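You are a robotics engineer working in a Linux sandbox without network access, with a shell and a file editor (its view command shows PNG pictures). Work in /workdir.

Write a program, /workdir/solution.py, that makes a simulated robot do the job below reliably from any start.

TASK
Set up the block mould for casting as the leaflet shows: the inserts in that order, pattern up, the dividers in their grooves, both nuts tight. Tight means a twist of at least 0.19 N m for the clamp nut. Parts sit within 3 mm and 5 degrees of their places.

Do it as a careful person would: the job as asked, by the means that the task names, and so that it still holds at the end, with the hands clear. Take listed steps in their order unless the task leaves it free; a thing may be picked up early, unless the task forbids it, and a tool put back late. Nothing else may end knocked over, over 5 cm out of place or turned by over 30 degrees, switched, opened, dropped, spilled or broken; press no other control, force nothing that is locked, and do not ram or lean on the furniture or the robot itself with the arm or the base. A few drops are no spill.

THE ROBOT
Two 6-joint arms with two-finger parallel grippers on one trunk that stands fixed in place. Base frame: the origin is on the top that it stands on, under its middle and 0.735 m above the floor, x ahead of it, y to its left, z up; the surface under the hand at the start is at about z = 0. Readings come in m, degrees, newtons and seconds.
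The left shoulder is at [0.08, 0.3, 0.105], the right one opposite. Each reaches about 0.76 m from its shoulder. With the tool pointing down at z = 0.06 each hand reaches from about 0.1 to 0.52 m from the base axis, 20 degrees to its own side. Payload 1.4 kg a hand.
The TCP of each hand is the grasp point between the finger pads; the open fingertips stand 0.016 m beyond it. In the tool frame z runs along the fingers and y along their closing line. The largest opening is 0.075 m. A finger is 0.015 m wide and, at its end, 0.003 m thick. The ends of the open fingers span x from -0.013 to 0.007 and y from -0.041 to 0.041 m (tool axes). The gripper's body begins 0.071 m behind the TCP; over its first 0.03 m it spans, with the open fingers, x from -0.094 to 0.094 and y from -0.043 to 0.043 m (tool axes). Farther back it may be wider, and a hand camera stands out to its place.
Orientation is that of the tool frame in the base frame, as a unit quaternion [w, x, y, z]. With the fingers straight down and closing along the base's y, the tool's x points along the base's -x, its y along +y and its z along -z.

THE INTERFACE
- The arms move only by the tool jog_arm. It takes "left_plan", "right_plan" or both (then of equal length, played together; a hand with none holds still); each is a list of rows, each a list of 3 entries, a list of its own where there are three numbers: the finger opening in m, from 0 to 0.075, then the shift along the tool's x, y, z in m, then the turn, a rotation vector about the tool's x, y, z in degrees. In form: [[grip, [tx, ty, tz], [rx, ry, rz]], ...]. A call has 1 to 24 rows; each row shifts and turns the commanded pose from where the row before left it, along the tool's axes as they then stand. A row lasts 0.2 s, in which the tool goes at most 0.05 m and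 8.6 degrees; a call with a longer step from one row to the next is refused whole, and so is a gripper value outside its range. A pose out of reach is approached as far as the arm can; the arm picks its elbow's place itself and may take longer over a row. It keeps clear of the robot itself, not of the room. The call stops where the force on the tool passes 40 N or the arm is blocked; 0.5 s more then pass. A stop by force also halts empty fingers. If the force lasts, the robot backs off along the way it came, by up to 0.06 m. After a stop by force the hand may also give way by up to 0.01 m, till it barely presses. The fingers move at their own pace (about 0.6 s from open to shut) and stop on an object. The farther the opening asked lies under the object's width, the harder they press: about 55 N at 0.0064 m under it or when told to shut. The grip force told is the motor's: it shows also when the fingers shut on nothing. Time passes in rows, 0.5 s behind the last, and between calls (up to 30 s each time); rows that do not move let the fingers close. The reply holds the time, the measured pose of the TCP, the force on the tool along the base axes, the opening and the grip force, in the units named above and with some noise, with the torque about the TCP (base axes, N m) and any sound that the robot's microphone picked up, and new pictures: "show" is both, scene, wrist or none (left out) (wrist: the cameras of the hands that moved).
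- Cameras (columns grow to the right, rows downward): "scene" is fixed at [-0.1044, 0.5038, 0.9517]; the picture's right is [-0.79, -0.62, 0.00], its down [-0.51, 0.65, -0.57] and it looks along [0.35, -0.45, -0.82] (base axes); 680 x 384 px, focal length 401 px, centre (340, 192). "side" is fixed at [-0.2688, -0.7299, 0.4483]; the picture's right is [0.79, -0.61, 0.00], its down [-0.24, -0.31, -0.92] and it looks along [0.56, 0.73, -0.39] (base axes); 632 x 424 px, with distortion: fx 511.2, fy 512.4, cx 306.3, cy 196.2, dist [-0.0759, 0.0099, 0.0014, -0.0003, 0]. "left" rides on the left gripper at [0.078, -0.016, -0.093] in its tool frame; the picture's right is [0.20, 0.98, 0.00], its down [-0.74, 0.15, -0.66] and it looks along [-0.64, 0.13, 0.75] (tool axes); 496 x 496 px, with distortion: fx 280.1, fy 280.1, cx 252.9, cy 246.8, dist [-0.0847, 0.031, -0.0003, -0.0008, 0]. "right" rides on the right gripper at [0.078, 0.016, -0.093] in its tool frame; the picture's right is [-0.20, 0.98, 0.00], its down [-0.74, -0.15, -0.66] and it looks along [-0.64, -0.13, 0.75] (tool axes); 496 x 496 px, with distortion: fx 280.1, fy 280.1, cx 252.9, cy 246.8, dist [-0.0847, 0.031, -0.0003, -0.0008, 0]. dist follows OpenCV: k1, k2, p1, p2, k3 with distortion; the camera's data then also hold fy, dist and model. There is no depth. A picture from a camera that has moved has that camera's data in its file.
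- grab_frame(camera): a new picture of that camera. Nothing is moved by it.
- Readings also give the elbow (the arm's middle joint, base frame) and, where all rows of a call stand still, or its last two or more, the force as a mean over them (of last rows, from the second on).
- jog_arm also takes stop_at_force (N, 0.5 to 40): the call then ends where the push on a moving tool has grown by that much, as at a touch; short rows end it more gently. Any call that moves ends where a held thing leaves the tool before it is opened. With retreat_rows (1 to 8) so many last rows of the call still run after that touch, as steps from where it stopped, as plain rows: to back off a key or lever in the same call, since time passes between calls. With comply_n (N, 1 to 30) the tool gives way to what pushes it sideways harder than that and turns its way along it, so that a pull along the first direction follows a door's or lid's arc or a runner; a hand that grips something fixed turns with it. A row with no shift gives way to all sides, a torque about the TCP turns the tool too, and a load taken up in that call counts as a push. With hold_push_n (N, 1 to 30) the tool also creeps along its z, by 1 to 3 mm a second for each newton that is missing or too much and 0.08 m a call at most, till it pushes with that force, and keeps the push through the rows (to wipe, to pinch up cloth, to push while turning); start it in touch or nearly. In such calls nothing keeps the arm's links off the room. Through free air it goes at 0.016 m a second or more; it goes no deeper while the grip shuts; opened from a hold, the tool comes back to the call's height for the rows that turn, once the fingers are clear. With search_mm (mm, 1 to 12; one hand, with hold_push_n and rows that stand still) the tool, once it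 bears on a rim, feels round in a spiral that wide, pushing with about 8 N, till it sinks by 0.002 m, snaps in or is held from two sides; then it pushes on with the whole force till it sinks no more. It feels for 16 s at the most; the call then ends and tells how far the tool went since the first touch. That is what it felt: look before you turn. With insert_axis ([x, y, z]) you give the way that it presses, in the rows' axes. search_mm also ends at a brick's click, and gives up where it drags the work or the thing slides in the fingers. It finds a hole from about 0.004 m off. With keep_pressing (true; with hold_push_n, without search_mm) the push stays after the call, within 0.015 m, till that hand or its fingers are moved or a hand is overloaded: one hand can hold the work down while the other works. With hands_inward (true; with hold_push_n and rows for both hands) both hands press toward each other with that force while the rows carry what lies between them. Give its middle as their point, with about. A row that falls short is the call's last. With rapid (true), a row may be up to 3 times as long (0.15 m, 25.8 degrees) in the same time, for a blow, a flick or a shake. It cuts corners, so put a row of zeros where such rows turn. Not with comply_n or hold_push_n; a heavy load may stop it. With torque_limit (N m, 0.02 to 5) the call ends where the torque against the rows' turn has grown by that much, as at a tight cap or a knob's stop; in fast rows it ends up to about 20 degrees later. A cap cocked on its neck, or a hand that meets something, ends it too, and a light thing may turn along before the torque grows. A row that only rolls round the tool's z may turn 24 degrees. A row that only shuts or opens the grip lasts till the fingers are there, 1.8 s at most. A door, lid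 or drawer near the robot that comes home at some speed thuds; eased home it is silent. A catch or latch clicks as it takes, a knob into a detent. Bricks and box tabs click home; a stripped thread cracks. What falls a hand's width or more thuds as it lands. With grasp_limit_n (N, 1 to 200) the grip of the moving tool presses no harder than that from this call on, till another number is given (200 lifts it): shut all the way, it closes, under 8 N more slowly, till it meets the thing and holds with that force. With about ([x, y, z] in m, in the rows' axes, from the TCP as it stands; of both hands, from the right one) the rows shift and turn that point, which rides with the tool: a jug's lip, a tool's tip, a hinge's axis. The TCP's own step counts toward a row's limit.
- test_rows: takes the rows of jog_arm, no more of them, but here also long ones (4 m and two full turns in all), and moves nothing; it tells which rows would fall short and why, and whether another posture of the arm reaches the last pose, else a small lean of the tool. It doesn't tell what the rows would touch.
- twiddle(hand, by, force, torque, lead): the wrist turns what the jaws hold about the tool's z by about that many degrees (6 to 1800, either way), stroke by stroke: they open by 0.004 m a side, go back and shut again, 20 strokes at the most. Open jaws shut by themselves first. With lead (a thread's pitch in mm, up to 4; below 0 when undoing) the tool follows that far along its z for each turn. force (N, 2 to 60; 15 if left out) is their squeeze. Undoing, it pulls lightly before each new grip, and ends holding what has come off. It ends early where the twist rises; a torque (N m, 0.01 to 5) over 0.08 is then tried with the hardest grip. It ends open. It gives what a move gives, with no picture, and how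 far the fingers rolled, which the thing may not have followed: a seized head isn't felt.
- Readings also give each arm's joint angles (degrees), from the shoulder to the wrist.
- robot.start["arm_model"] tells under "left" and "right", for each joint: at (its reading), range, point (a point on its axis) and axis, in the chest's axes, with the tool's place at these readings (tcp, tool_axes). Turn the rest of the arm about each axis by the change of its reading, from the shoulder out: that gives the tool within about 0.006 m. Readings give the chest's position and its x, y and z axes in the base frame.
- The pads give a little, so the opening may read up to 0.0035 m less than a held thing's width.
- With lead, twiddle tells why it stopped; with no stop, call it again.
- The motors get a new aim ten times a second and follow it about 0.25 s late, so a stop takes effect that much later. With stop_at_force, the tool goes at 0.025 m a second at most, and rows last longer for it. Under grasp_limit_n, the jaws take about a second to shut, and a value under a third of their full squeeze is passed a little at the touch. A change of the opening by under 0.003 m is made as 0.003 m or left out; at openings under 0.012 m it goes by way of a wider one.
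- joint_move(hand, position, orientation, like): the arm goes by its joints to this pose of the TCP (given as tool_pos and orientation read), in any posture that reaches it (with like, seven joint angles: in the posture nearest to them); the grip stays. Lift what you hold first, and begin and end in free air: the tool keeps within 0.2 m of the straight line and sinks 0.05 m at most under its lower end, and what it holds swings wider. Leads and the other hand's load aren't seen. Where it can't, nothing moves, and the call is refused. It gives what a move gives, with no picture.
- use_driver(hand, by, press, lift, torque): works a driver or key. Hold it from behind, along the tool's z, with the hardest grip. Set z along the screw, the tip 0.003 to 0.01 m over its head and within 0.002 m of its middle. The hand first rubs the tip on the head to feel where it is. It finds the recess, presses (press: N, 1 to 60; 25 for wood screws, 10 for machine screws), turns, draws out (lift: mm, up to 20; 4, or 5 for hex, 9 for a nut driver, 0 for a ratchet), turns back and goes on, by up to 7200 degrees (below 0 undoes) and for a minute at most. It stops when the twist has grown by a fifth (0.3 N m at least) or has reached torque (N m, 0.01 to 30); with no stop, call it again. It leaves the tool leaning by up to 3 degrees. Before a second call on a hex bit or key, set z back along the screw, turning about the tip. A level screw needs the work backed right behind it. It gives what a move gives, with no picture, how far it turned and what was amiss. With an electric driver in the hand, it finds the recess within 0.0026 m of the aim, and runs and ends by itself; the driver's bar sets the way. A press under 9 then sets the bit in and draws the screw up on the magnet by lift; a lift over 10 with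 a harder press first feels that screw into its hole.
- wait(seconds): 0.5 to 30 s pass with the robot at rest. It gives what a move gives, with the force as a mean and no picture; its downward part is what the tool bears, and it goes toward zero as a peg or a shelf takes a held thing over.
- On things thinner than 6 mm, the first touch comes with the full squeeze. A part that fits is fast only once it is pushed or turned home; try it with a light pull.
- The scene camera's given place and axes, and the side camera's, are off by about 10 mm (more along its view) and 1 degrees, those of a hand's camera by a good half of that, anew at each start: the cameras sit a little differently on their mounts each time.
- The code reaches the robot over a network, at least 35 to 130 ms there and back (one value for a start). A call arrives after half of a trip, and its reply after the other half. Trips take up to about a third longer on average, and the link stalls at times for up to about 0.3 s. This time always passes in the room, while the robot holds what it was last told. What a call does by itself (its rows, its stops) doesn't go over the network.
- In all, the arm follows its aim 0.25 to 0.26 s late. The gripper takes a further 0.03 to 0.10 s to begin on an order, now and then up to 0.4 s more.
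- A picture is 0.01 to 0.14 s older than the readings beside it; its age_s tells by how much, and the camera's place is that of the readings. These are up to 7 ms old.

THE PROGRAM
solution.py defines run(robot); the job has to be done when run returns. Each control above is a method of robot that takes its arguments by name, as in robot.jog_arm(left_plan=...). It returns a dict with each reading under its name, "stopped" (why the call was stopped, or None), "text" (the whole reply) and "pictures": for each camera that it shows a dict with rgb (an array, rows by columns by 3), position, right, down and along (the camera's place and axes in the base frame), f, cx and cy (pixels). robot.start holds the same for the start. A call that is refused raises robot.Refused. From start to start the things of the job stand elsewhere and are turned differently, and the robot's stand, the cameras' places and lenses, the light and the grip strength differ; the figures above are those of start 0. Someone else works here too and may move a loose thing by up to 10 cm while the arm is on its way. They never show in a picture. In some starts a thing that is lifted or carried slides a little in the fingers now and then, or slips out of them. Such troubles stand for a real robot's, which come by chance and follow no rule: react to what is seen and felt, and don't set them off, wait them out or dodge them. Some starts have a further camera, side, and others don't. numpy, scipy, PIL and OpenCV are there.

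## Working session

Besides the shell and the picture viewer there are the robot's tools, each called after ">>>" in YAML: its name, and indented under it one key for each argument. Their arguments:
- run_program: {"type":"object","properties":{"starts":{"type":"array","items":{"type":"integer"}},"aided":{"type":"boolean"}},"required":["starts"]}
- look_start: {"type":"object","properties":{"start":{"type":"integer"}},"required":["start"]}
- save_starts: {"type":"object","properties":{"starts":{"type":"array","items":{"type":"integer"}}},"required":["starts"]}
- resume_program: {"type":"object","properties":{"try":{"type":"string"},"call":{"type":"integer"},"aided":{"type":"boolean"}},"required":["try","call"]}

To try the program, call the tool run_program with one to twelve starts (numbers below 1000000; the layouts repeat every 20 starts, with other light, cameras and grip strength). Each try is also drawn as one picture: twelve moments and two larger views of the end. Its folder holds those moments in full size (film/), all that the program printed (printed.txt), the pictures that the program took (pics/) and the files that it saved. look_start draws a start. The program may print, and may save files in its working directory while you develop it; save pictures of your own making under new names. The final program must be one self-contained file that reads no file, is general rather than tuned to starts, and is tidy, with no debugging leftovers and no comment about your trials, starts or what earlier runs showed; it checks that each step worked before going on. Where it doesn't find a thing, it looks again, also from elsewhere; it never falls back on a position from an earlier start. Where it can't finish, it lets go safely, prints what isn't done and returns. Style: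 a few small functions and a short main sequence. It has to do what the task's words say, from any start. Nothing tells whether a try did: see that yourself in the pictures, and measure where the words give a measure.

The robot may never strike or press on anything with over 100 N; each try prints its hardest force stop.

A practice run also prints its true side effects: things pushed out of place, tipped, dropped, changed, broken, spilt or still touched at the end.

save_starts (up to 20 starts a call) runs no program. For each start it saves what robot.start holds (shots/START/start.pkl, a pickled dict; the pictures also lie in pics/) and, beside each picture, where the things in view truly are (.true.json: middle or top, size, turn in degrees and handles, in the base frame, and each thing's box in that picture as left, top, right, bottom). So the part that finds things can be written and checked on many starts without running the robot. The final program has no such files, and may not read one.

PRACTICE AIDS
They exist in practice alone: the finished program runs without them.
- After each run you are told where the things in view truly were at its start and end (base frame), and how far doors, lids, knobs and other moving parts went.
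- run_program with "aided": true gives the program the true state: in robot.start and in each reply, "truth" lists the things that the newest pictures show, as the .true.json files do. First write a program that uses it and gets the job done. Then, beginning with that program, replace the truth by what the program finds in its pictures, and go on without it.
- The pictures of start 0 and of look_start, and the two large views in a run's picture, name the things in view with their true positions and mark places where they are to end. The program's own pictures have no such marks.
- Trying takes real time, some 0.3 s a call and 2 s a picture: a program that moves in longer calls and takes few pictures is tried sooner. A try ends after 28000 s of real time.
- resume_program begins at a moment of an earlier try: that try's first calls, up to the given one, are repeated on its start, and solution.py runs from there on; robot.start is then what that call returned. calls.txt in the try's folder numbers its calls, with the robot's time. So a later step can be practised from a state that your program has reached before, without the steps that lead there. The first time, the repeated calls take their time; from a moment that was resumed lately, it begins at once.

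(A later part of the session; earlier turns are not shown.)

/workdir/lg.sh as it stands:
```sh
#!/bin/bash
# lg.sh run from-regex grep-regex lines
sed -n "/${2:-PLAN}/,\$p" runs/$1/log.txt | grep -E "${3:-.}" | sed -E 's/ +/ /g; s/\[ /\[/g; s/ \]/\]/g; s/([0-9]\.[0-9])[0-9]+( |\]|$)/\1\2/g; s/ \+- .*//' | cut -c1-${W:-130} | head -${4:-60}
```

```bash
cd /workdir && cat src/i_nut.py src/z_main.py; cat dev/devlog.py; cat dev/tdrop2.py
```

```text
# ---------------------------------------------------------------- tightening a nut

FIRM_TWIST, AMPLE_TWIST = 0.3, 0.48  # N m as read: the 0.19 that is asked for, the friction of the joints and a margin
NUT_OPENING = 38 * MM


def best_sweep(cell, nut, goal):
    """The arm and the longest row of hand poses, clockwise about the stud, that it reaches with room to spare."""
    sweeps, obstacles = [], cell.obstacles(nut)
    for arm, pitch in itertools.product(cell.arms, (0, 7, 14, 21, 28, 35)):
        yaws = yaw_of(goal[:2, 3] - arm.stand) + np.arange(88, -89, -8)
        hands = place_of(goal) @ grasps(yaws, [11.5], pitches=[pitch], point=PADS)[0]
        good = (strain(arm, hands, 25 * MM) < 1) & [gap(arm.body(NUT_OPENING), hand, obstacles) > MM for hand in hands]
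        runs, count = ndimage.label(good)
        sweeps += [((runs == run).sum() - pitch / 5, arm, hands[runs == run]) for run in range(1, count + 1)]
    if not sweeps:
        raise Trouble("the nut is out of reach")
    return max(sweeps, key=lambda sweep: sweep[0])[1:]


def grip_nut(cell, arm, nut, goal, hand, squeeze):
    """Shuts the fingers on a nut on its stud; returns how high the nut stands above its seat."""
    nut.pose, _ = measure(cell.look(arm), NUT, nut.pose, spread(0.3, 0.3, 0.5, 0.1, 0.1, 0.1), cell.hiders(nut))
    lift = shift(z=np.clip((inv(goal) @ nut.pose)[2, 3], 0, THREAD_BEGINS))
    nut.pose = lift @ goal
    if arm.miss(lift @ hand, TIPS) > 5 * MM:
        arm.glide(lift @ hand)
    arm.settle(lift @ hand, TIPS, 2.6 * MM, 2)
    arm.set_grip(0.0, grasp_limit_n=squeeze)
    if abs(arm.opening - NUT.size[0]) > 4.5 * MM:
        raise Trouble("the nut is not in the fingers")
    return lift


def wrench(arm, goal, sweep):
    """Turns the gripped nut in small steps till the twist is ample. Returns the twist that it kept up."""
    start, twists = arm.pose, []
    for angle in range(2, min(41, 8 * len(sweep) - 7), 2):
        arm.follow([arm.reach(goal @ turn("z", -angle) @ inv(goal) @ start) + arm.lag] * 2)
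        twists.append(arm.reply[arm.side + "_moment"][2])
        if twists[-1] > AMPLE_TWIST:
            break
    DEV.log("   wrench", np.array(twists))  #dev
    return min(sorted(twists)[-3:]) if twists[-1] <= AMPLE_TWIST else twists[-1]


def tighten(cell, nut, goal):
    """Runs a nut down its thread stroke by stroke, and pulls it tight. The fingers may slip before the twist is ample."""
    arm, sweep = best_sweep(cell, nut, goal)
    DEV.log("SWEEP", arm.side, len(sweep), "pitch %.0f" % (180 - tilt_of(sweep[0])))  #dev
    arm.grip, snug, twists = NUT_OPENING, False, []
    travel(cell, arm, arm.reach(shift(z=25 * MM) @ sweep[0]))
    for _ in range(14 + 500 // len(sweep)):
        lift = grip_nut(cell, arm, nut, goal, sweep[0], 200 if snug else 25)
        hands = lift @ sweep
        if snug:
            twists.append(wrench(arm, goal, sweep))
            snug = twists[-1] > FIRM_TWIST / 2
        elif lift[2, 3] > 3 * MM:
            snug = not arm.glide(*hands[2::2], step=30 * MM, torque_limit=0.2, rapid=True)
        else:
            snug = not arm.glide(*hands[1:], step=20 * MM, torque_limit=0.2)
        DEV.log("  stroke h %.1f" % (lift[2, 3] * 1e3), snug, "%.1f" % (arm.opening * 1e3), arm.reply["time_s"], DEV.true(nut))  #dev
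        arm.relax()
        arm.set_grip(NUT_OPENING)
        if twists and twists[-1] > AMPLE_TWIST or len(twists) > 2 and min(twists[-3:]) > FIRM_TWIST:
            arm.rise(30 * MM)
            if lift[2, 3] < 3.5 * MM:
                return
            raise Trouble("the nut jams above the bar")
        reached = norm(to_step(inv(arm.pose) @ hands)[:, 3:], axis=1).argmin()
        arm.glide(*hands[:reached + 1:2][::-1], step=30 * MM, rapid=True)
    raise Trouble("the nut did not come tight")


# ---------------------------------------------------------------- the job

STEPS = ([(kind, shift(0, y * MM, -4 * MM)) for kind, y in zip(INSERTS, POCKETS_Y)]
         + [(RAIL, turn("z", side) @ shift(POST_X * MM)) for side in (0, 180)]
         + [(DIVIDER, shift(0, y * MM)) for y in GROOVES_Y]
         + [(kind, shift(x * MM, 0, z * MM)) for kind, z in ((BAR, 40), (NUT, 48)) for x in (POST_X, -POST_X)])


def get_ready(cell):
    for arm in cell.arms:
        park(cell, arm)
    for arm in cell.arms:
        take_bearings(cell, arm)
        survey(cell, arm, KINDS, [arm.solve(around(arm, *stop)) for stop in SURVEY])
    for kind in KINDS:
        search(cell, kind)


def free_hand(cell):
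    """After trouble: puts back what is still held, opens the fingers and lifts the hand."""
    arm, hold, cell.hold = cell.working, cell.hold, None
    with contextlib.suppress(Trouble):
        if hold and hold.firm:
            hold.put_back()
    with contextlib.suppress(Trouble):
        if arm:
            arm.command, arm.lag = None, np.zeros(6)
            arm.set_grip(min(arm.opening + 10 * MM, WIDE_OPEN))
            arm.follow([raised(arm, arm.joints, arm.body(arm.grip), 0.11)])


def bring(cell, part, move, goal):
    """One attempt to seat a part or, where no grasp allows that, to move it to a better place."""
    DEV.log("PLAN", part.kind.name, move and (move.direct, move.arm.side, to_step(move.grasp) * U, to_step(move.target) * U))  #dev
    if move is None:
        raise Trouble("the %s cannot be reached" % part.kind.name)
    hold = pick(cell, move.arm, part, move.grasp)
    if hold and move.direct:
        seat(hold, goal, move.target)
        confirm(cell, move.arm, part, move.target)
    elif hold:
        hold.set_down(move.target)
        if part.kind is DIVIDER:
            cell.stands.append(part.pose)
        elif part.kind is NUT or tilt_of(move.target) > 10:
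            find_again(cell, part)


def dropped_in(cell, part, goal):
    """Looks whether a part that was lost over its place has come to sit in it."""
    middle = (goal @ part.kind.middle)[:3, 3]
    if norm((part.middle - middle)[:2]) < 15 * MM:
        arm = nearest_arm(cell, middle)
        for joints in views_of(cell, arm, middle, [(0.18, (0, 30, -30))]):
            with contextlib.suppress(Trouble):
                go_and_look(cell, arm, joints) and confirm(cell, arm, part, goal, least=0.55)
    return part.placed


def install(cell, kind, places):
    """Brings a part of a kind to the first of the places, and returns it."""
    for _ in range(15):
        if not cell.spare(kind):
            search(cell, kind)
        goals = cell.plate @ np.array(places)
        part, move = choose(cell, kind, goals)
        pose = part.pose
        cell.phantoms.append((part.kind.name, part.middle))
        try:
            bring(cell, part, move, goals[0])
        except Trouble as trouble:
            DEV.log("TROUBLE", trouble, DEV.true(part))  #dev
            cell.failures += [(move.arm.side, pose @ move.grasp)] if move else []
            free_hand(cell)
            find_mould_again(cell)
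            if not (part.kind is kind and dropped_in(cell, part, goals[0])):
                find_again(cell, part)
        if part.placed:
            return part
    raise Trouble("the %s could not be placed" % kind.name)


def fasten(cell, nut, place):
    """Tightens a nut, and puts it on again if it has come off its stud."""
    for _ in range(3):
        nut.placed = False
        try:
            tighten(cell, nut, cell.plate @ place)
            nut.placed = True
            return
        except Trouble as trouble:
            DEV.log("TROUBLE", trouble, DEV.true(nut))  #dev
            free_hand(cell)
        find_mould_again(cell)
        if not dropped_in(cell, nut, cell.plate @ place):
            find_again(cell, nut)
            nut = install(cell, NUT, [place])
    raise Trouble("the nut could not be tightened")


def work(cell, done):
    """Seats the parts in their order and tightens the nuts; what is finished joins the list."""
    for index, (kind, _) in enumerate(STEPS):
        if index < len(done): continue  #dev
        done.append(install(cell, kind, [place for other, place in STEPS[index:] if other is kind]))
        DEV.save(cell, "%d %s" % (len(done), kind.name))  #dev
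    for nut, (_, place) in zip(done[-2:], STEPS[-2:]):
        fasten(cell, nut, place)
        done.append(nut)
        DEV.save(cell, "%d tight" % len(done))  #dev


def run(robot):
    cell, done = Cell(robot), []
    try:
        get_ready(cell)
        DEV.ready(cell)  #dev
        work(cell, done)
        print("The mould is set up.")
    except Exception as trouble:
        import traceback; DEV.log(traceback.format_exc())  #dev
        jobs = ["seating a " + kind.name for kind, _ in STEPS] + ["tightening a nut"] * 2
        print("Stopped: %s. Not done: %s." % (trouble, ", ".join(jobs[len(done):])))
        free_hand(cell)
    with contextlib.suppress(Trouble):
        if cell.working:
            park(cell, cell.working)
import pickle,time
class Dev:
    def __init__(s): s.views=[];s.f=None;s.robot=None;s.tag=''
    def log(s,*a):
        if s.f is None: s.f=open('log.txt','w')
        print(*a,file=s.f,flush=True)
    def view(s,arm,view,picture):
        p={k:v for k,v in picture.items() if k!='rgb'}
        view.n=len(s.views)
        cv2.imwrite('v%03d.png'%view.n,picture['rgb'][...,::-1])
        s.views.append(dict(n=view.n,side=arm.side,picture=p,camera=view.camera.copy(),pose=arm.pose,joints=arm.joints,reading=arm.reading,opening=arm.opening,tag=s.tag,plate=s.cell and s.cell.plate,base=s.base,grey=arm.grey,parts=[(KINDS.index(p.kind),p.pose,p.placed) for p in (s.cell.parts if s.cell else [])],truth=s.truth,time=arm.reply['time_s'],errors=arm.errors.copy(),matches=[]))
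        view.rec=s.views[-1]
    quiet=False;truth=None;limit=2000
    frame=np.eye(4);cell=None;base=None
    def true(s,part,ref=None):
        if not s.truth or s.cell is None or s.cell.plate is None: return ''
        ts=[t for t in s.truth if KN.get(t['name']) is part.kind]
        if not ts: return 'TRUE ?'
        F=s.cell.plate@inv(shift(*s.base['centre'][:2],PLATE_TOP)@turn('z',s.base['yaw']+90))
        cs=carry(F,np.array([t['centre'] for t in ts]));i=norm(cs-part.middle,axis=1).argmin();t=ts[i]
        ref=part.pose if ref is None else ref
        c=(ref@part.kind.middle)[:3,3]+[0,0,.0006*(part.kind in INSERTS)]
        yaw=yaw_of((inv(F)@ref)[:,0]);per={RAIL:360,BAR:180,DIVIDER:180}.get(part.kind,90)
        return 'TRUE %s tilt %s'%((s.cell.plate[:3,:3].T@(cs[i]-c)*1e3).round(1),t.get('tilt'))+('' if part.kind is NUT else ' dyaw %.1f'%((t['yaw']-90-yaw+per/2)%per-per/2))
    def ready(s,cell):
        s.log('PLATE',cell.plate[:3,3],yaw_of(cell.plate[:,0]),s.base and s.base['centre'])
        keep,s.truth=s.truth,s.robot.start.get('truth')
        for p in sorted(cell.parts,key=lambda p:p.kind.name): s.log('KNOWN',p.kind.name,'%.2f tilt %.0f'%(p.fit,tilt_of(p.pose)),s.true(p))
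        s.truth=keep;s.save(cell,'0 ready')
    def match(s,view,name,m,shape,hiders):
        if s.quiet or not hasattr(view,'rec') or 'run' in view.rec: return
        L=view.lines(shape,hiders)
        view.rec['matches'].append((name,view.pixels(L.mean(1)).astype(np.float32) if len(L) else np.zeros((0,2)),m.share))
        s.log('   v%d %s n%d %.2f'%(view.n,name,m.count,m.share),m.step*m.spread*U,'+-',m.doubt*U)
    def save(s,cell,name):
        st=dict(plate=cell.plate,parts=[(KINDS.index(p.kind),p.pose,p.fit,p.placed) for p in cell.parts],arms=[{k:v for k,v in vars(a).items() if k not in('robot',)} for a in cell.arms],extra={k:v for k,v in vars(cell).items() if k not in('plate','parts','arms','hold','working')},working=cell.working and cell.arms.index(cell.working))
        pickle.dump(st,open('ck%d.pkl'%s.robot.calls,'wb'));s.log('CHECKPOINT',name,'call',s.robot.calls,'t',max(a.reply['time_s'] for a in cell.arms))
    def restore(s,robot,path):
        st=pickle.load(open(path,'rb'));c=Cell.__new__(Cell);c.plate=st['plate'];c.parts=[];c.arms=[];c.stands=[];vars(c).update(st['extra'])
        for k,pose,fit,placed in st['parts']:
            c.parts.append(Part(KINDS[k],pose,fit));c.parts[-1].placed=placed
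        for d in st['arms']:
            a=Arm.__new__(Arm);vars(a).update(d);a.robot=robot;c.arms.append(a)
        c.hold=None;c.working=None if st['working'] is None else c.arms[st['working']];s.cell=c
        for a in c.arms: a.note(robot.start)
        return c
    def jog(s,arm,rows,options):
        r=arm.reply
        if r['stopped'] or set(options)-{'grasp_limit_n','torque_limit','rapid'}: s.log('  jog',arm.side,len(rows),options,'F',r[arm.side+'_contact_force'],'t',r['time_s'],'|',r['stopped'],' / '.join(l for l in r['text'].splitlines() if not l.startswith(('left_','right_','time_s','chest','truth')))[:500])
        if 'sound' in r['text'] or 'heard' in r['text']: s.log('  SOUND',[l for l in r['text'].splitlines() if 'sound' in l or 'heard' in l])
        if 'out of reach' in r['text']: s.log('  OUT OF REACH',arm.side,arm.joints,[l[55:170] for l in r['text'].splitlines() if 'out of reach' in l])
    def take(s,truth):
        s.truth=truth;s.base=next((t for t in truth if t['name']=='mould base'),s.base)
    def dump(s): pickle.dump(s.views,open('views.pkl','wb'))
DEV=Dev()
np.set_printoptions(precision=2,suppress=True,linewidth=170)
U=np.array([1e3,1e3,1e3,1,1,1])
class Counter:
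    def __init__(s,robot): s._r=robot;s.calls=0;s.start=robot.start;s.Refused=robot.Refused;robot.start.get('truth') and (DEV.take(robot.start['truth']),pickle.dump(robot.start['truth'],open('truth.pkl','wb')))
    def __getattr__(s,n):
        f=getattr(s._r,n)
        def g(**k):
            s.calls+=1;r=f(**k)
            if r.get('time_s',0)>DEV.limit: DEV.limit=1e9;raise RuntimeError('dev time cap')
            if r.get('truth'): DEV.take(r['truth'])
            return r
        return g
KN={'flower insert':INSERTS[0],'pyramid insert':INSERTS[1],'ring insert':INSERTS[2],'grooved rail':RAIL,'clamp bar':BAR,'clamp nut':NUT,'divider':DIVIDER}
def topple_plan(cell, part, goal=None, away_from=None, least=0.3 * MM):
    """The best carry to a free place on the board from which a goal can be reached. A fallen part is righted."""
    kind, taken = part.kind, cell.loose(part) + PLATE.at(cell.plate) + FITTINGS.at(cell.board)
    first, costs, targets = taking(cell, kind, part.pose), [], []
    last = np.broadcast_to(kind.awkward, first.shape) if goal is None else seating(cell, kind, goal).min(0)
    for x, y, yaw in itertools.product(range(-120, 161, 40), range(-360, 361, 60), range(0, 360, 30)):
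        spot = cell.board @ shift(x * MM, y * MM, -12 * MM) @ turn("z", yaw)
        footprint = carry(spot, carry(kind.rests[0], kind.shape.dots[::3]) * [1, 1, 0])
        on_board = SLAB.distance(carry(inv(cell.board), footprint) - 4 * MM * UP).max() < 0
        out_of_the_way = away_from is None or norm(footprint - away_from.middle, axis=1).min() > 0.16
        if on_board and out_of_the_way and taken.distance(footprint + 4 * MM * UP).min() > 22 * MM:
            onward = (taking(cell, kind, spot @ kind.rests[0], last < np.inf) + last).min()
            for lean in (52,-52):
                targets.append(spot @ kind.leaning(lean))
                there = taking(cell, kind, targets[-1], first < np.inf)
                costs.append(first + there + kind.awkward / 2 + DETOUR * (abs(lean) == 90))
    return best_move(cell, part, np.reshape(costs, (-1,) + first.shape), targets, least)



_seat=seat;_install=install;_dropped=set();MODE=[0]
def seat(hold,goal,target):
    kind,arm=hold.part.kind,hold.arm
    if kind is DIVIDER and kind not in _dropped and MODE[0]>0 and len(hold.cell.spare(kind))==3:
        _dropped.add(kind)
        p=shift(z=.07-hold.pose[2,3])@hold.pose;arm.glide(hold.hand_for(p))
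        q=hold.cell.board@shift(-.03 if MODE[0]==1 else -.06,-.168,.04);q=shift(*(q-p)[:3,3])@p@turn('x',(0,0,30)[MODE[0]])
        if arm.margin(arm.solve(between(arm.pose,hold.hand_for(q),.01))).min()>0:
            arm.glide(hold.hand_for(q));hold.pose;arm.set_grip(.05);arm.set_grip(arm.grip)
            DEV.log('DROPPED',kind.name,arm.reply['time_s']);print('dropped divider',MODE[0])
            raise Trouble('dev drop')
    return _seat(hold,goal,target)
def install(cell,kind,places):
    if not _dropped and kind is INSERTS[0]: MODE[0]=(0,1,0,2)[int(abs(DEV.robot.start['left_tool_pos'][0])*1e4+.5)%4]
    if kind is RAIL and kind not in _dropped and MODE[0]==0:
        _dropped.add(kind)
        for part in cell.spare(kind):
            _,arm,grasp,target=topple_plan(cell,part)
            if arm:
                keep=Hold.let_go;Hold.let_go=Hold.tip_over
                try: bring(cell,part,Move(arm,grasp,target,False),None)
                except Trouble as t: DEV.log('TROUBLE dev',t);free_hand(cell);find_again(cell,part)
                Hold.let_go=keep;DEV.log('DROPPED rail',arm.reply['time_s']);print('toppled rail');break
    return _install(cell,kind,places)
DEV.limit=1900
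```

```bash
cd /workdir && W=150 ./lg.sh 032_start46 DROPPED '^ *(PLAN|TROUBLE|MOULD|seen|inspect|pick|closed|RESULT|RETRY|CHECKPOINT|jog|held|SOUND)' 70
```

```text
TROUBLE dev drop TRUE [-9.8 -36.8 -51.3] tilt 0 dyaw -0.4
MOULD [0. 0. 0. 0. 0. 0.]
 seen v89 divider 0.8 0.6 tilt 1 1 TRUE [1.2 1.6 0.4] tilt 0 dyaw 0.4
 seen v89 divider 0.9 0.7 tilt 0 1 TRUE [0.9 1.4 0.8] tilt 0 dyaw 0.2
 seen v89 divider 0.7 0.5 tilt 91 1 TRUE [-39.9 -14.1 19.9] tilt 0 dyaw 89.7
 seen v90 divider 0.8 0.7 tilt 0 1 TRUE [0.2 1. 1.2] tilt 0 dyaw -0.3
 seen v90 divider 0.8 0.7 tilt 1 1 TRUE [0.1 0.6 1.7] tilt 0 dyaw -0.4
 seen v91 divider 0.8 0.7 tilt 0 1 TRUE [1.6 1. 0.8] tilt 0 dyaw 0.6
 seen v91 divider 0.8 0.6 tilt 0 1 TRUE [1.5 1. 0.9] tilt 0 dyaw 0.6
 seen v92 divider 0.8 0.7 tilt 0 1 TRUE [1.7 4.7 2.3] tilt 0 dyaw -0.4
 seen v92 divider 0.8 0.7 tilt 0 1 TRUE [1.6 3.8 1.] tilt 0 dyaw -0.7
 seen v93 divider 0.8 0.7 tilt 0 1 TRUE [-0.1 0.3 2.] tilt 0 dyaw -0.5
 seen v93 divider 0.9 0.8 tilt 1 1 TRUE [-0.2 0.2 2.5] tilt 0 dyaw -0.6
 seen v95 divider 0.9 0.8 tilt 1 1 TRUE [-4.8 5.7 10.8] tilt 0 dyaw -0.3
 seen v97 divider 1.0 0.8 tilt 112 0 TRUE [-50.3 53.6 -16.8] tilt 0 dyaw -67.1
PLAN divider (True, 'right', array([-6.43, 0. , 43.46, 0. , 159. , 0.]), array([366.77, -61.22, 21.5 , 0. , 0. , -3.0]))
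 inspect v98 fit 0.7 [] tilt 1 [1. -4. -3. -1. 0. -1.] TRUE [-0.7 3.9 2.6] tilt 0 dyaw 0.2
 pick v99 fit 0.8 [] tilt 1 [-0. -0. -0. -0. -0. -0.] TRUE [-0.5 3.9 2.6] tilt 0 dyaw 0.3
 closed 4.9 58.0 [-1.3 0. 0.2 0. -0.6 0.]
 held fit 0.8 0.9 v100 b0/2 0 [-2.0 -0.1 -0.0 -0.0 -0.4 -0.1] TRUE [-1.3 3.5 0.9] tilt 1 dyaw 0.2
 held fit 0.8 0.9 v101 b0/2 1 [-2.4 -0.1 0.1 0.0 -0.6 -0.2] TRUE [-1.9 0.7 1.2] tilt 1 dyaw -0.0
 held fit 0.7 0.7 v102 b0/2 1 [-2.3 -0.1 0.1 0.2 -0.7 -0.1] TRUE [-1.2 0.1 0.9] tilt 8 dyaw 0.8
 held fit 0.8 0.8 v103 b0/2 1 [-2.3 -0.1 0.1 0.1 -0.7 -0.2] TRUE [-1.5 0.1 1.1] tilt 9 dyaw 0.2
 held fit 0.8 0.8 v104 b0/2 1 [-1.8 -0.1 0.2 0.2 0.8 -0.0] TRUE [0.3 -0.3 0.9] tilt 1 dyaw 0.0
RESULT divider v105 0.8 0.7 proud 1.5 [-0.1 -0.1 1.0 0.4 0.7 0.2] TRUE [1. -1. 0.5] tilt 0 dyaw 0.0
CHECKPOINT 7 divider call 423 t 722.4
PLAN divider (True, 'right', array([-4.6 , 0. , 43.55, 0. , 166. , 0.]), array([363.8 , -117.14, 21.5 , 0. , 0. , -3.0]))
 inspect v106 fit 0.8 [] tilt 1 [-4. 2. -4. 0. 0. -0.] TRUE [-1.3 3.5 3.4] tilt 0 dyaw 0.0
 pick v107 fit 0.8 [] tilt 1 [0. 1. 0. 0. 0. -0.] TRUE [-1.7 2.3 3.3] tilt 0 dyaw 0.0
 closed 4.9 57.6 [0.6 0. 0.5 0. -0.0 0.]
 held fit 0.8 0.8 v108 b0/2 0 [0.5 -0.3 0.4 0.3 -0.3 -0.2] TRUE [-2. 2.1 3.3] tilt 1 dyaw 0.0
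 held fit 0.9 0.9 v109 b0/2 1 [0.4 -0.2 0.5 0.2 -0.3 -0.2] TRUE [-0.8 -0. 1.2] tilt 1 dyaw -0.2
 held fit 0.9 0.8 v110 b0/2 1 [0.2 -0.2 0.1 0.1 0.6 -0.1] TRUE [-1.4 0.3 0.9] tilt 8 dyaw 0.6
 held fit 0.9 0.8 v111 b0/2 1 [0.3 -0.2 0.1 0.2 0.6 -0.1] TRUE [-1.4 0.5 1.2] tilt 9 dyaw -0.0
 held fit 0.8 0.8 v112 b0/2 1 [0.7 -0.2 0.5 0.2 0.4 -0.2] TRUE [-1.2 0.4 2.2] tilt 3 dyaw 0.2
RETRY divider TRUE [4. 2. 39.5] tilt 3 dyaw 1.0
 held fit 0.9 0.9 v113 b0/2 1 [0.5 -0.3 0.4 0.1 -0.3 -0.2] TRUE [-1.4 0.4 1.1] tilt 0 dyaw 0.5
 held fit 0.9 0.9 v114 b0/2 1 [0.6 -0.2 0.3 0.2 -0.3 -0.2] TRUE [-1.6 0.3 0.7] tilt 0 dyaw 0.5
 held fit 0.9 0.8 v115 b0/2 1 [0.8 -0.2 0.3 0.1 -0.3 -0.2] TRUE [-0.9 -0.4 1.1] tilt 7 dyaw 0.2
 held fit 0.8 0.8 v116 b0/2 1 [0.9 -0.3 0.3 0.1 -0.5 -0.1] TRUE [-0.9 -0.2 1.] tilt 8 dyaw 0.0
 held fit 0.8 0.8 v117 b0/2 1 [0.8 -0.2 0.4 0.1 -0.0 -0.1] TRUE [-0.7 -0.3 1.7] tilt 0 dyaw 0.5
RESULT divider v118 0.8 0.8 proud 0.7 [0.1 0. 0.5 0.1 -0.2 0.2] TRUE [-0. -1. 0.5] tilt 0 dyaw 0.0
CHECKPOINT 8 divider call 470 t 811.1
PLAN divider (False, 'left', array([0. , 14.46, 0.35, 35.95, 35.95, -84.6]), array([233.21, -124.91, 12.5 , 88.19, 21.14, 21.1]))
 inspect v119 fit 0.2 [] tilt 112 [-6. 3. 3. 0. 0. -5.] TRUE [-52. 3.3 -20.4] tilt 0 dyaw -69.4
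TROUBLE the divider is not where it was TRUE [-50.3 -3.4 -16.8] tilt 0 dyaw -67.1
MOULD [0. 0. 0. 0. 0. 0.]
 seen v125 divider 0.9 0.6 tilt 80 0 TRUE [-14.2 52.6 8.] tilt 117 dyaw 70.4
PLAN divider (False, 'right', array([-0. , 16. , 27.25, 69.28, 69.28, -69.2]), array([251.34, -160.56, 12.5 , 26.91, -112.26, -112.2]))
 inspect v126 fit 0.5 [] tilt 80 [-3. 5. 10. 0. -0. 1.] TRUE [-23. 51.6 -6.] tilt 117 dyaw 70.4
TROUBLE the divider is not where it was TRUE [-14.2 52.6 1.] tilt 117 dyaw 70.4
MOULD [0. 0. 0. 0. 0. 0.]
 seen v128 divider 1.0 0.7 tilt 90 0 TRUE [-152.4 12.4 25.1] tilt 0 dyaw -44.4
 seen v128 divider 1.0 0.7 tilt 90 1 TRUE [-152.8 12.1 25.2] tilt 0 dyaw -45.0
PLAN divider (False, 'right', array([0. , 15.22, 17.56, 40.58, 40.58, -83.2]), array([228.66, -21.84, 12.5 , 70.69, 67.04, 67.0]))
 inspect v129 fit 0.4 [] tilt 91 [7. 1. 0. 0. -0. -1.] TRUE [-157.3 8. 24.1] tilt 0 dyaw -44.3
TROUBLE the divider is not where it was TRUE [-152.4 12.4 25.1] tilt 0 dyaw -44.4
MOULD [0. 0. 0. 0. 0. 0.]
 seen v137 divider 0.8 0.6 tilt 0 0 TRUE [15.5 88.3 -10.8] tilt 117 dyaw -1.6
PLAN divider (True, 'right', array([-2.69, 0. , 43.4 , 0. , 173. , 0.]), array([360.83, -173.06, 21.5 , 0. , 0. , -3.0]))
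 inspect v138 fit 0.4 [] tilt 1 [0. 1. 0. -1. -0. 1.] TRUE [15.2 86.7 -11.2] tilt 117 dyaw -2.6
TROUBLE the divider is not where it was TRUE [15.5 88.3 -10.8] tilt 117 dyaw -1.6
MOULD [0. 0. 0. 0. 0. 0.]
 seen v144 divider 0.7 0.6 tilt 0 0 TRUE [16.8 126.7 -11.2] tilt 117 dyaw -2.5
 seen v144 divider 0.7 0.5 tilt 87 0 TRUE [-272.2 79.4 8.2] tilt 117 dyaw -70.1
 seen v144 divider 1.0 0.8 tilt 89 0 TRUE [-167.3 165.9 5.7] tilt 117 dyaw 14.4
PLAN clamp bar (False, 'right', array([0. , 44.69, 17.4 , 123.66, 123.66, -7.5]), array([245.45, -82.82, 9.5 , 0. , 0. , 176.9]))
 inspect v145 fit 0.9 [0.9] tilt 1 [-5. -4. -2. -1. 0. -1.] TRUE [2.7 3.5 3.1] tilt 0 dyaw 0.2
 pick v146 fit 0.9 [] tilt 2 [0. -1. 0. -0. 0. -0.] TRUE [2.6 4.5 3.] tilt 0 dyaw 0.2
 closed 23.3 57.3 [-0.9 0. -0.3 -0. -0.0 -0.]
```

```bash
cd /workdir && W=150 ./lg.sh 032_start46 DROPPED '^ *(PLAN|TROUBLE|MOULD|seen|inspect|pick|closed|RESULT|RETRY|CHECKPOINT|jog|SOUND)' 130 | tail -75; cat ov.py | head -30
```

```text
MOULD [0. 0. 0. 0. 0. 0.]
 seen v137 divider 0.8 0.6 tilt 0 0 TRUE [15.5 88.3 -10.8] tilt 117 dyaw -1.6
PLAN divider (True, 'right', array([-2.69, 0. , 43.4 , 0. , 173. , 0.]), array([360.83, -173.06, 21.5 , 0. , 0. , -3.0]))
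 inspect v138 fit 0.4 [] tilt 1 [0. 1. 0. -1. -0. 1.] TRUE [15.2 86.7 -11.2] tilt 117 dyaw -2.6
TROUBLE the divider is not where it was TRUE [15.5 88.3 -10.8] tilt 117 dyaw -1.6
MOULD [0. 0. 0. 0. 0. 0.]
 seen v144 divider 0.7 0.6 tilt 0 0 TRUE [16.8 126.7 -11.2] tilt 117 dyaw -2.5
 seen v144 divider 0.7 0.5 tilt 87 0 TRUE [-272.2 79.4 8.2] tilt 117 dyaw -70.1
 seen v144 divider 1.0 0.8 tilt 89 0 TRUE [-167.3 165.9 5.7] tilt 117 dyaw 14.4
PLAN clamp bar (False, 'right', array([0. , 44.69, 17.4 , 123.66, 123.66, -7.5]), array([245.45, -82.82, 9.5 , 0. , 0. , 176.9]))
 inspect v145 fit 0.9 [0.9] tilt 1 [-5. -4. -2. -1. 0. -1.] TRUE [2.7 3.5 3.1] tilt 0 dyaw 0.2
 pick v146 fit 0.9 [] tilt 2 [0. -1. 0. -0. 0. -0.] TRUE [2.6 4.5 3.] tilt 0 dyaw 0.2
 closed 23.3 57.3 [-0.9 0. -0.3 -0. -0.0 -0.]
PLAN clamp bar (False, 'right', array([0. , 6.43, 17.46, 115.82, 115.82, -21.4]), array([298.12, 154.72, 9.5 , 0. , 0. , 146.9]))
 inspect v148 fit 0.9 [0.9] tilt 1 [-3. -5. -2. -1. 0. -1.] TRUE [2.4 5. 2.6] tilt 0 dyaw 0.3
 pick v149 fit 0.9 [] tilt 1 [0. 0. 1. -0. -0. 0.] TRUE [2. 4.9 1.7] tilt 0 dyaw 0.2
 closed 23.3 57.8 [0.6 0. 1.0 -0. -0.1 -0.]
PLAN divider (False, 'right', array([-0. , 16.4 , 36.56, 94.15, 94.15, -49.0]), array([334.89, 92.69, 9.5 , 0. , 0. , 86.9]))
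 inspect v151 fit 0.2 [] tilt 89 [0. 2. 7. 0. 0. -0.] TRUE [-168.6 159.1 -3.9] tilt 117 dyaw 14.4
TROUBLE the divider is not where it was TRUE [-167.3 165.9 -2.3] tilt 117 dyaw 14.4
MOULD [0. 0. 0. 0. 0. 0.]
 seen v164 divider 0.7 0.6 tilt 90 0 TRUE [-0.5 0.5 2.3] tilt 117 dyaw 1.6
PLAN divider (False, 'right', array([-0. , 15.22, 38.44, 96.18, -96.18, 46.9]), array([429.27, -393. , 9.5 , 0. , 0. , 146.9]))
 inspect v165 fit 0.5 [] tilt 90 [1. -6. 2. 0. -0. -2.] TRUE [-1.6 2. 7.9] tilt 117 dyaw 1.8
 pick v166 fit 0.5 [] tilt 90 [-1. -0. -0. 0. -0. -1.] TRUE [-0.9 1.8 8.3] tilt 117 dyaw 1.8
 closed 59.0 57.8 [0.3 0. -1.0 0. -0.0 0.]
PLAN divider (True, 'right', array([4.6 , -0. , 43.55, -178.66, 0. , 21.9]), array([360.83, -173.06, 21.5 , 0. , 0. , 176.9]))
 inspect v168 fit 0.5 [] tilt 0 [-10. -4. -0. 1. -0. -4.] TRUE [-14.9 -4.9 -16.6] tilt 90 dyaw 14.5
 pick v169 fit 0.4 [] tilt 1 [-2. -4. 1. 0. -0. 1.] TRUE [-19.2 -6.9 -17.6] tilt 90 dyaw 14.0
TROUBLE the divider is not where it was TRUE [-14.9 -4.9 -16.6] tilt 90 dyaw 14.5
MOULD [0. 0. 0. 0. 0. 0.]
 seen v174 divider 0.7 0.4 tilt 113 0 TRUE [-182.6 -89.5 5.9] tilt 90 dyaw 65.6
 seen v174 divider 1.0 0.8 tilt 91 0 TRUE [1.9 4.6 2.4] tilt 90 dyaw 7.8
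 seen v174 divider 0.9 0.6 tilt 85 0 TRUE [-168.2 -148.6 8.4] tilt 90 dyaw -34.6
PLAN divider (False, 'right', array([-0. , 16. , 20.75, 69.28, -69.28, 69.2]), array([366.65, -252.16, 12.5 , 87.27, -25.88, -25.8]))
 inspect v175 fit 0.9 [] tilt 90 [2. -5. 2. -1. 0. 0.] TRUE [2.6 2.4 3.9] tilt 90 dyaw 7.7
 pick v176 fit 0.9 [] tilt 90 [0. 0. 0. -0. -0. 0.] TRUE [2.5 2. 3.5] tilt 90 dyaw 7.8
 closed 58.9 58.2 [-0.4 0. -0.9 0. 0.0 -0.]
PLAN divider (False, 'right', array([-0. , 15.22, 38.44, 96.18, -96.18, 46.9]), array([429.27, -393. , 9.5 , 0. , 0. , 146.9]))
 inspect v178 fit 0.9 [] tilt 90 [2. -2. -1. -0. -0. 1.] TRUE [-0.3 -0.8 0.7] tilt 90 dyaw -58.7
 pick v179 fit 0.9 [] tilt 90 [0. 1. 0. -0. -0. 0.] TRUE [-0.4 -0.5 0.2] tilt 90 dyaw -58.7
 closed 58.8 58.0 [-0.9 0. -0.4 0. -0.1 0.]
PLAN divider (True, 'right', array([9.79, -0. , 42.54, -171.67, 0. , 54.1]), array([360.83, -173.06, 21.5 , 0. , 0. , 176.9]))
 inspect v181 fit 0.8 [] tilt 1 [-2. -1. -2. 0. 0. -1.] TRUE [0.5 2. 1.9] tilt 0 dyaw 1.0
 pick v182 fit 0.8 [] tilt 1 [-2. -1. -1. 0. -0. 0.] TRUE [-1.2 2.1 2.5] tilt 0 dyaw 0.6
 closed 4.9 57.6 [-1.9 0. -1.2 0. -0.3 0.]
RESULT divider v188 0.7 0.7 proud -0.6 [0.0 -0.0 -0.6 0.2 -0.1 0.2] TRUE [1. -0. 0.5] tilt 0 dyaw 0.0
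CHECKPOINT 9 divider call 734 t 1284.4
PLAN clamp bar (True, 'right', array([0. , 6.43, 17.46, 115.82, 115.82, -21.4]), array([403.23, -91.2 , 61.5 , 0. , 0. , 176.9]))
 inspect v189 fit 0.9 [0.9] tilt 1 [1. 0. -1. 1. -0. 0.] TRUE [4.3 -5.3 -5.3] tilt 0 dyaw -0.2
 pick v190 fit 0.9 [] tilt 1 [-2. -0. 1. -0. -0. -0.] TRUE [2.6 -4.8 -6.] tilt 0 dyaw 0.1
 closed 23.1 58.0 [-0.0 -0. 0.8 -0. 0.1 0.]
RESULT clamp bar v195 0.8 0.8 proud 0.7 [-0.5 -10.3 0.2 0.2 -0.1 -0.1] TRUE [1. -0. 0.5] tilt 0 dyaw 0.0
CHECKPOINT 10 clamp bar call 766 t 1343.7
PLAN clamp bar (True, 'right', array([0. , 2.69, 17.4 , 123.66, 123.66, -7.5]), array([327.34, -87.17, 61.5 , 0. , 0. , 176.9]))
 inspect v196 fit 0.9 [0.9] tilt 1 [-3. 2. -3. -0. -0. -0.] TRUE [0.4 -1. 2.2] tilt 0 dyaw 0.2
 pick v197 fit 0.9 [] tilt 1 [0. -0. 0. -0. 0. -0.] TRUE [0.6 -1.1 2.] tilt 0 dyaw 0.2
 closed 23.4 57.9 [1.3 -0. 1.9 -0. 0.3 -0.]
RESULT clamp bar v202 0.9 0.9 proud 2.2 [0.8 0.2 1.2 0.5 0.1 -0.2] TRUE [-0. -1. 0.5] tilt 0 dyaw 0.0
CHECKPOINT 11 clamp bar call 801 t 1406.2
PLAN nut (True, 'right', array([2.53, -2.53, 20.13, -163.56, 67.75, 10.]), array([403.23, -91.2 , 69.5 , -0. , -0. , -108.0]))
 inspect v203 fit 0.8 [0.8] tilt 4 [7. 1. -1. -2. -4. -0.] TRUE [1.4 2.8 1.3] tilt 0
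 pick v204 fit 0.8 [] tilt 4 [0. -1. -0. 0. -0. 0.] TRUE [1.9 2.3 1.4] tilt 0
 closed 25.9 58.3 [1.4 0. 1.1 0. 0.1 -0.]
RESULT nut v213 0.7 0.8 proud -0.2 [-0.2 -0.0 -0.5 -1.3 -1.1 -0.] TRUE [0. 0. -0.] tilt 0
CHECKPOINT 12 nut call 839 t 1478.9
PLAN nut (True, 'right', array([1.77, -1.77, 20.5 , -166.3 , 68.88, 0.]), array([327.34, -87.17, 69.5 , 0. , 0. , -3.0]))
 inspect v214 fit 0.9 [0.9] tilt 2 [-2. 4. -1. -1. -1. 0.] TRUE [-0.4 -0.9 0.7] tilt 0
 pick v215 fit 0.8 [] tilt 2 [-0. 1. -0. 1. -0. 0.] TRUE [-0.9 -0.7 1.] tilt 0
 closed 25.7 57.9 [0.4 0. 0.8 -0. 0.1 0.]
RESULT nut v224 0.7 0.7 proud 0.8 [-0.1 0.6 0.3 -1.5 1. 0.] TRUE [0. 0. -0.] tilt 0
CHECKPOINT 13 nut call 884 t 1545.2
 jog right 19 {'torque_limit': 0.2} F [-0.6, 0.1, -1.0] t 1721.7 | stopped in row 5 (right hand): the torque grew by the amount asked; the commanded p
CHECKPOINT 14 tight call 1030 t 1757.5
 jog right 23 {'torque_limit': 0.2} F [-1.8, 0.5, 0.5] t 1886.3 | stopped in row 12 (right hand): the torque grew by the amount asked; the commanded p
"""ov.py run cols zoom crop n n n : overlay the logged matches"""
from lib import *
R=load(sys.argv[1]);z=float(sys.argv[3]);crop=int(sys.argv[4]);ims=[]
for n in sys.argv[5:]:
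    r=R[int(n)];v=mkview(r)
    im=cv2.resize((255*(v.rgb[...,::-1].clip(0,255)/255)**.7).astype(np.uint8),None,fx=z,fy=z,interpolation=cv2.INTER_CUBIC)
    for k,(name,P,sh) in enumerate(r['matches']):
        for p in (P+.5)*z-.5: cv2.circle(im,tuple(int(x) for x in np.rint(p*8)),5,(0,255,0) if name=='fixture' else [(255,255,0),(0,255,255),(255,0,255)][k%3],-1,cv2.LINE_AA,3)
    if crop:
        c=v.pixels(carry(r['pose'],np.array([[0,0,.025]])))[0]*z;h=int(crop*z/2);x,y=np.clip(c-h,0,SIZE*z-2*h).astype(int);im=im[y:y+2*h,x:x+2*h].copy()
    else: im=im[:int(420*z)].copy()
    cv2.putText(im,n,(4,16),0,.6,(255,255,255),2);ims.append(im)
mont(ims,int(sys.argv[2]))
```

```bash
cd /workdir && python3 ov.py 032_start46 4 1 0 89 97 125 128 137 144 126 129
```

```text
(no output)
```

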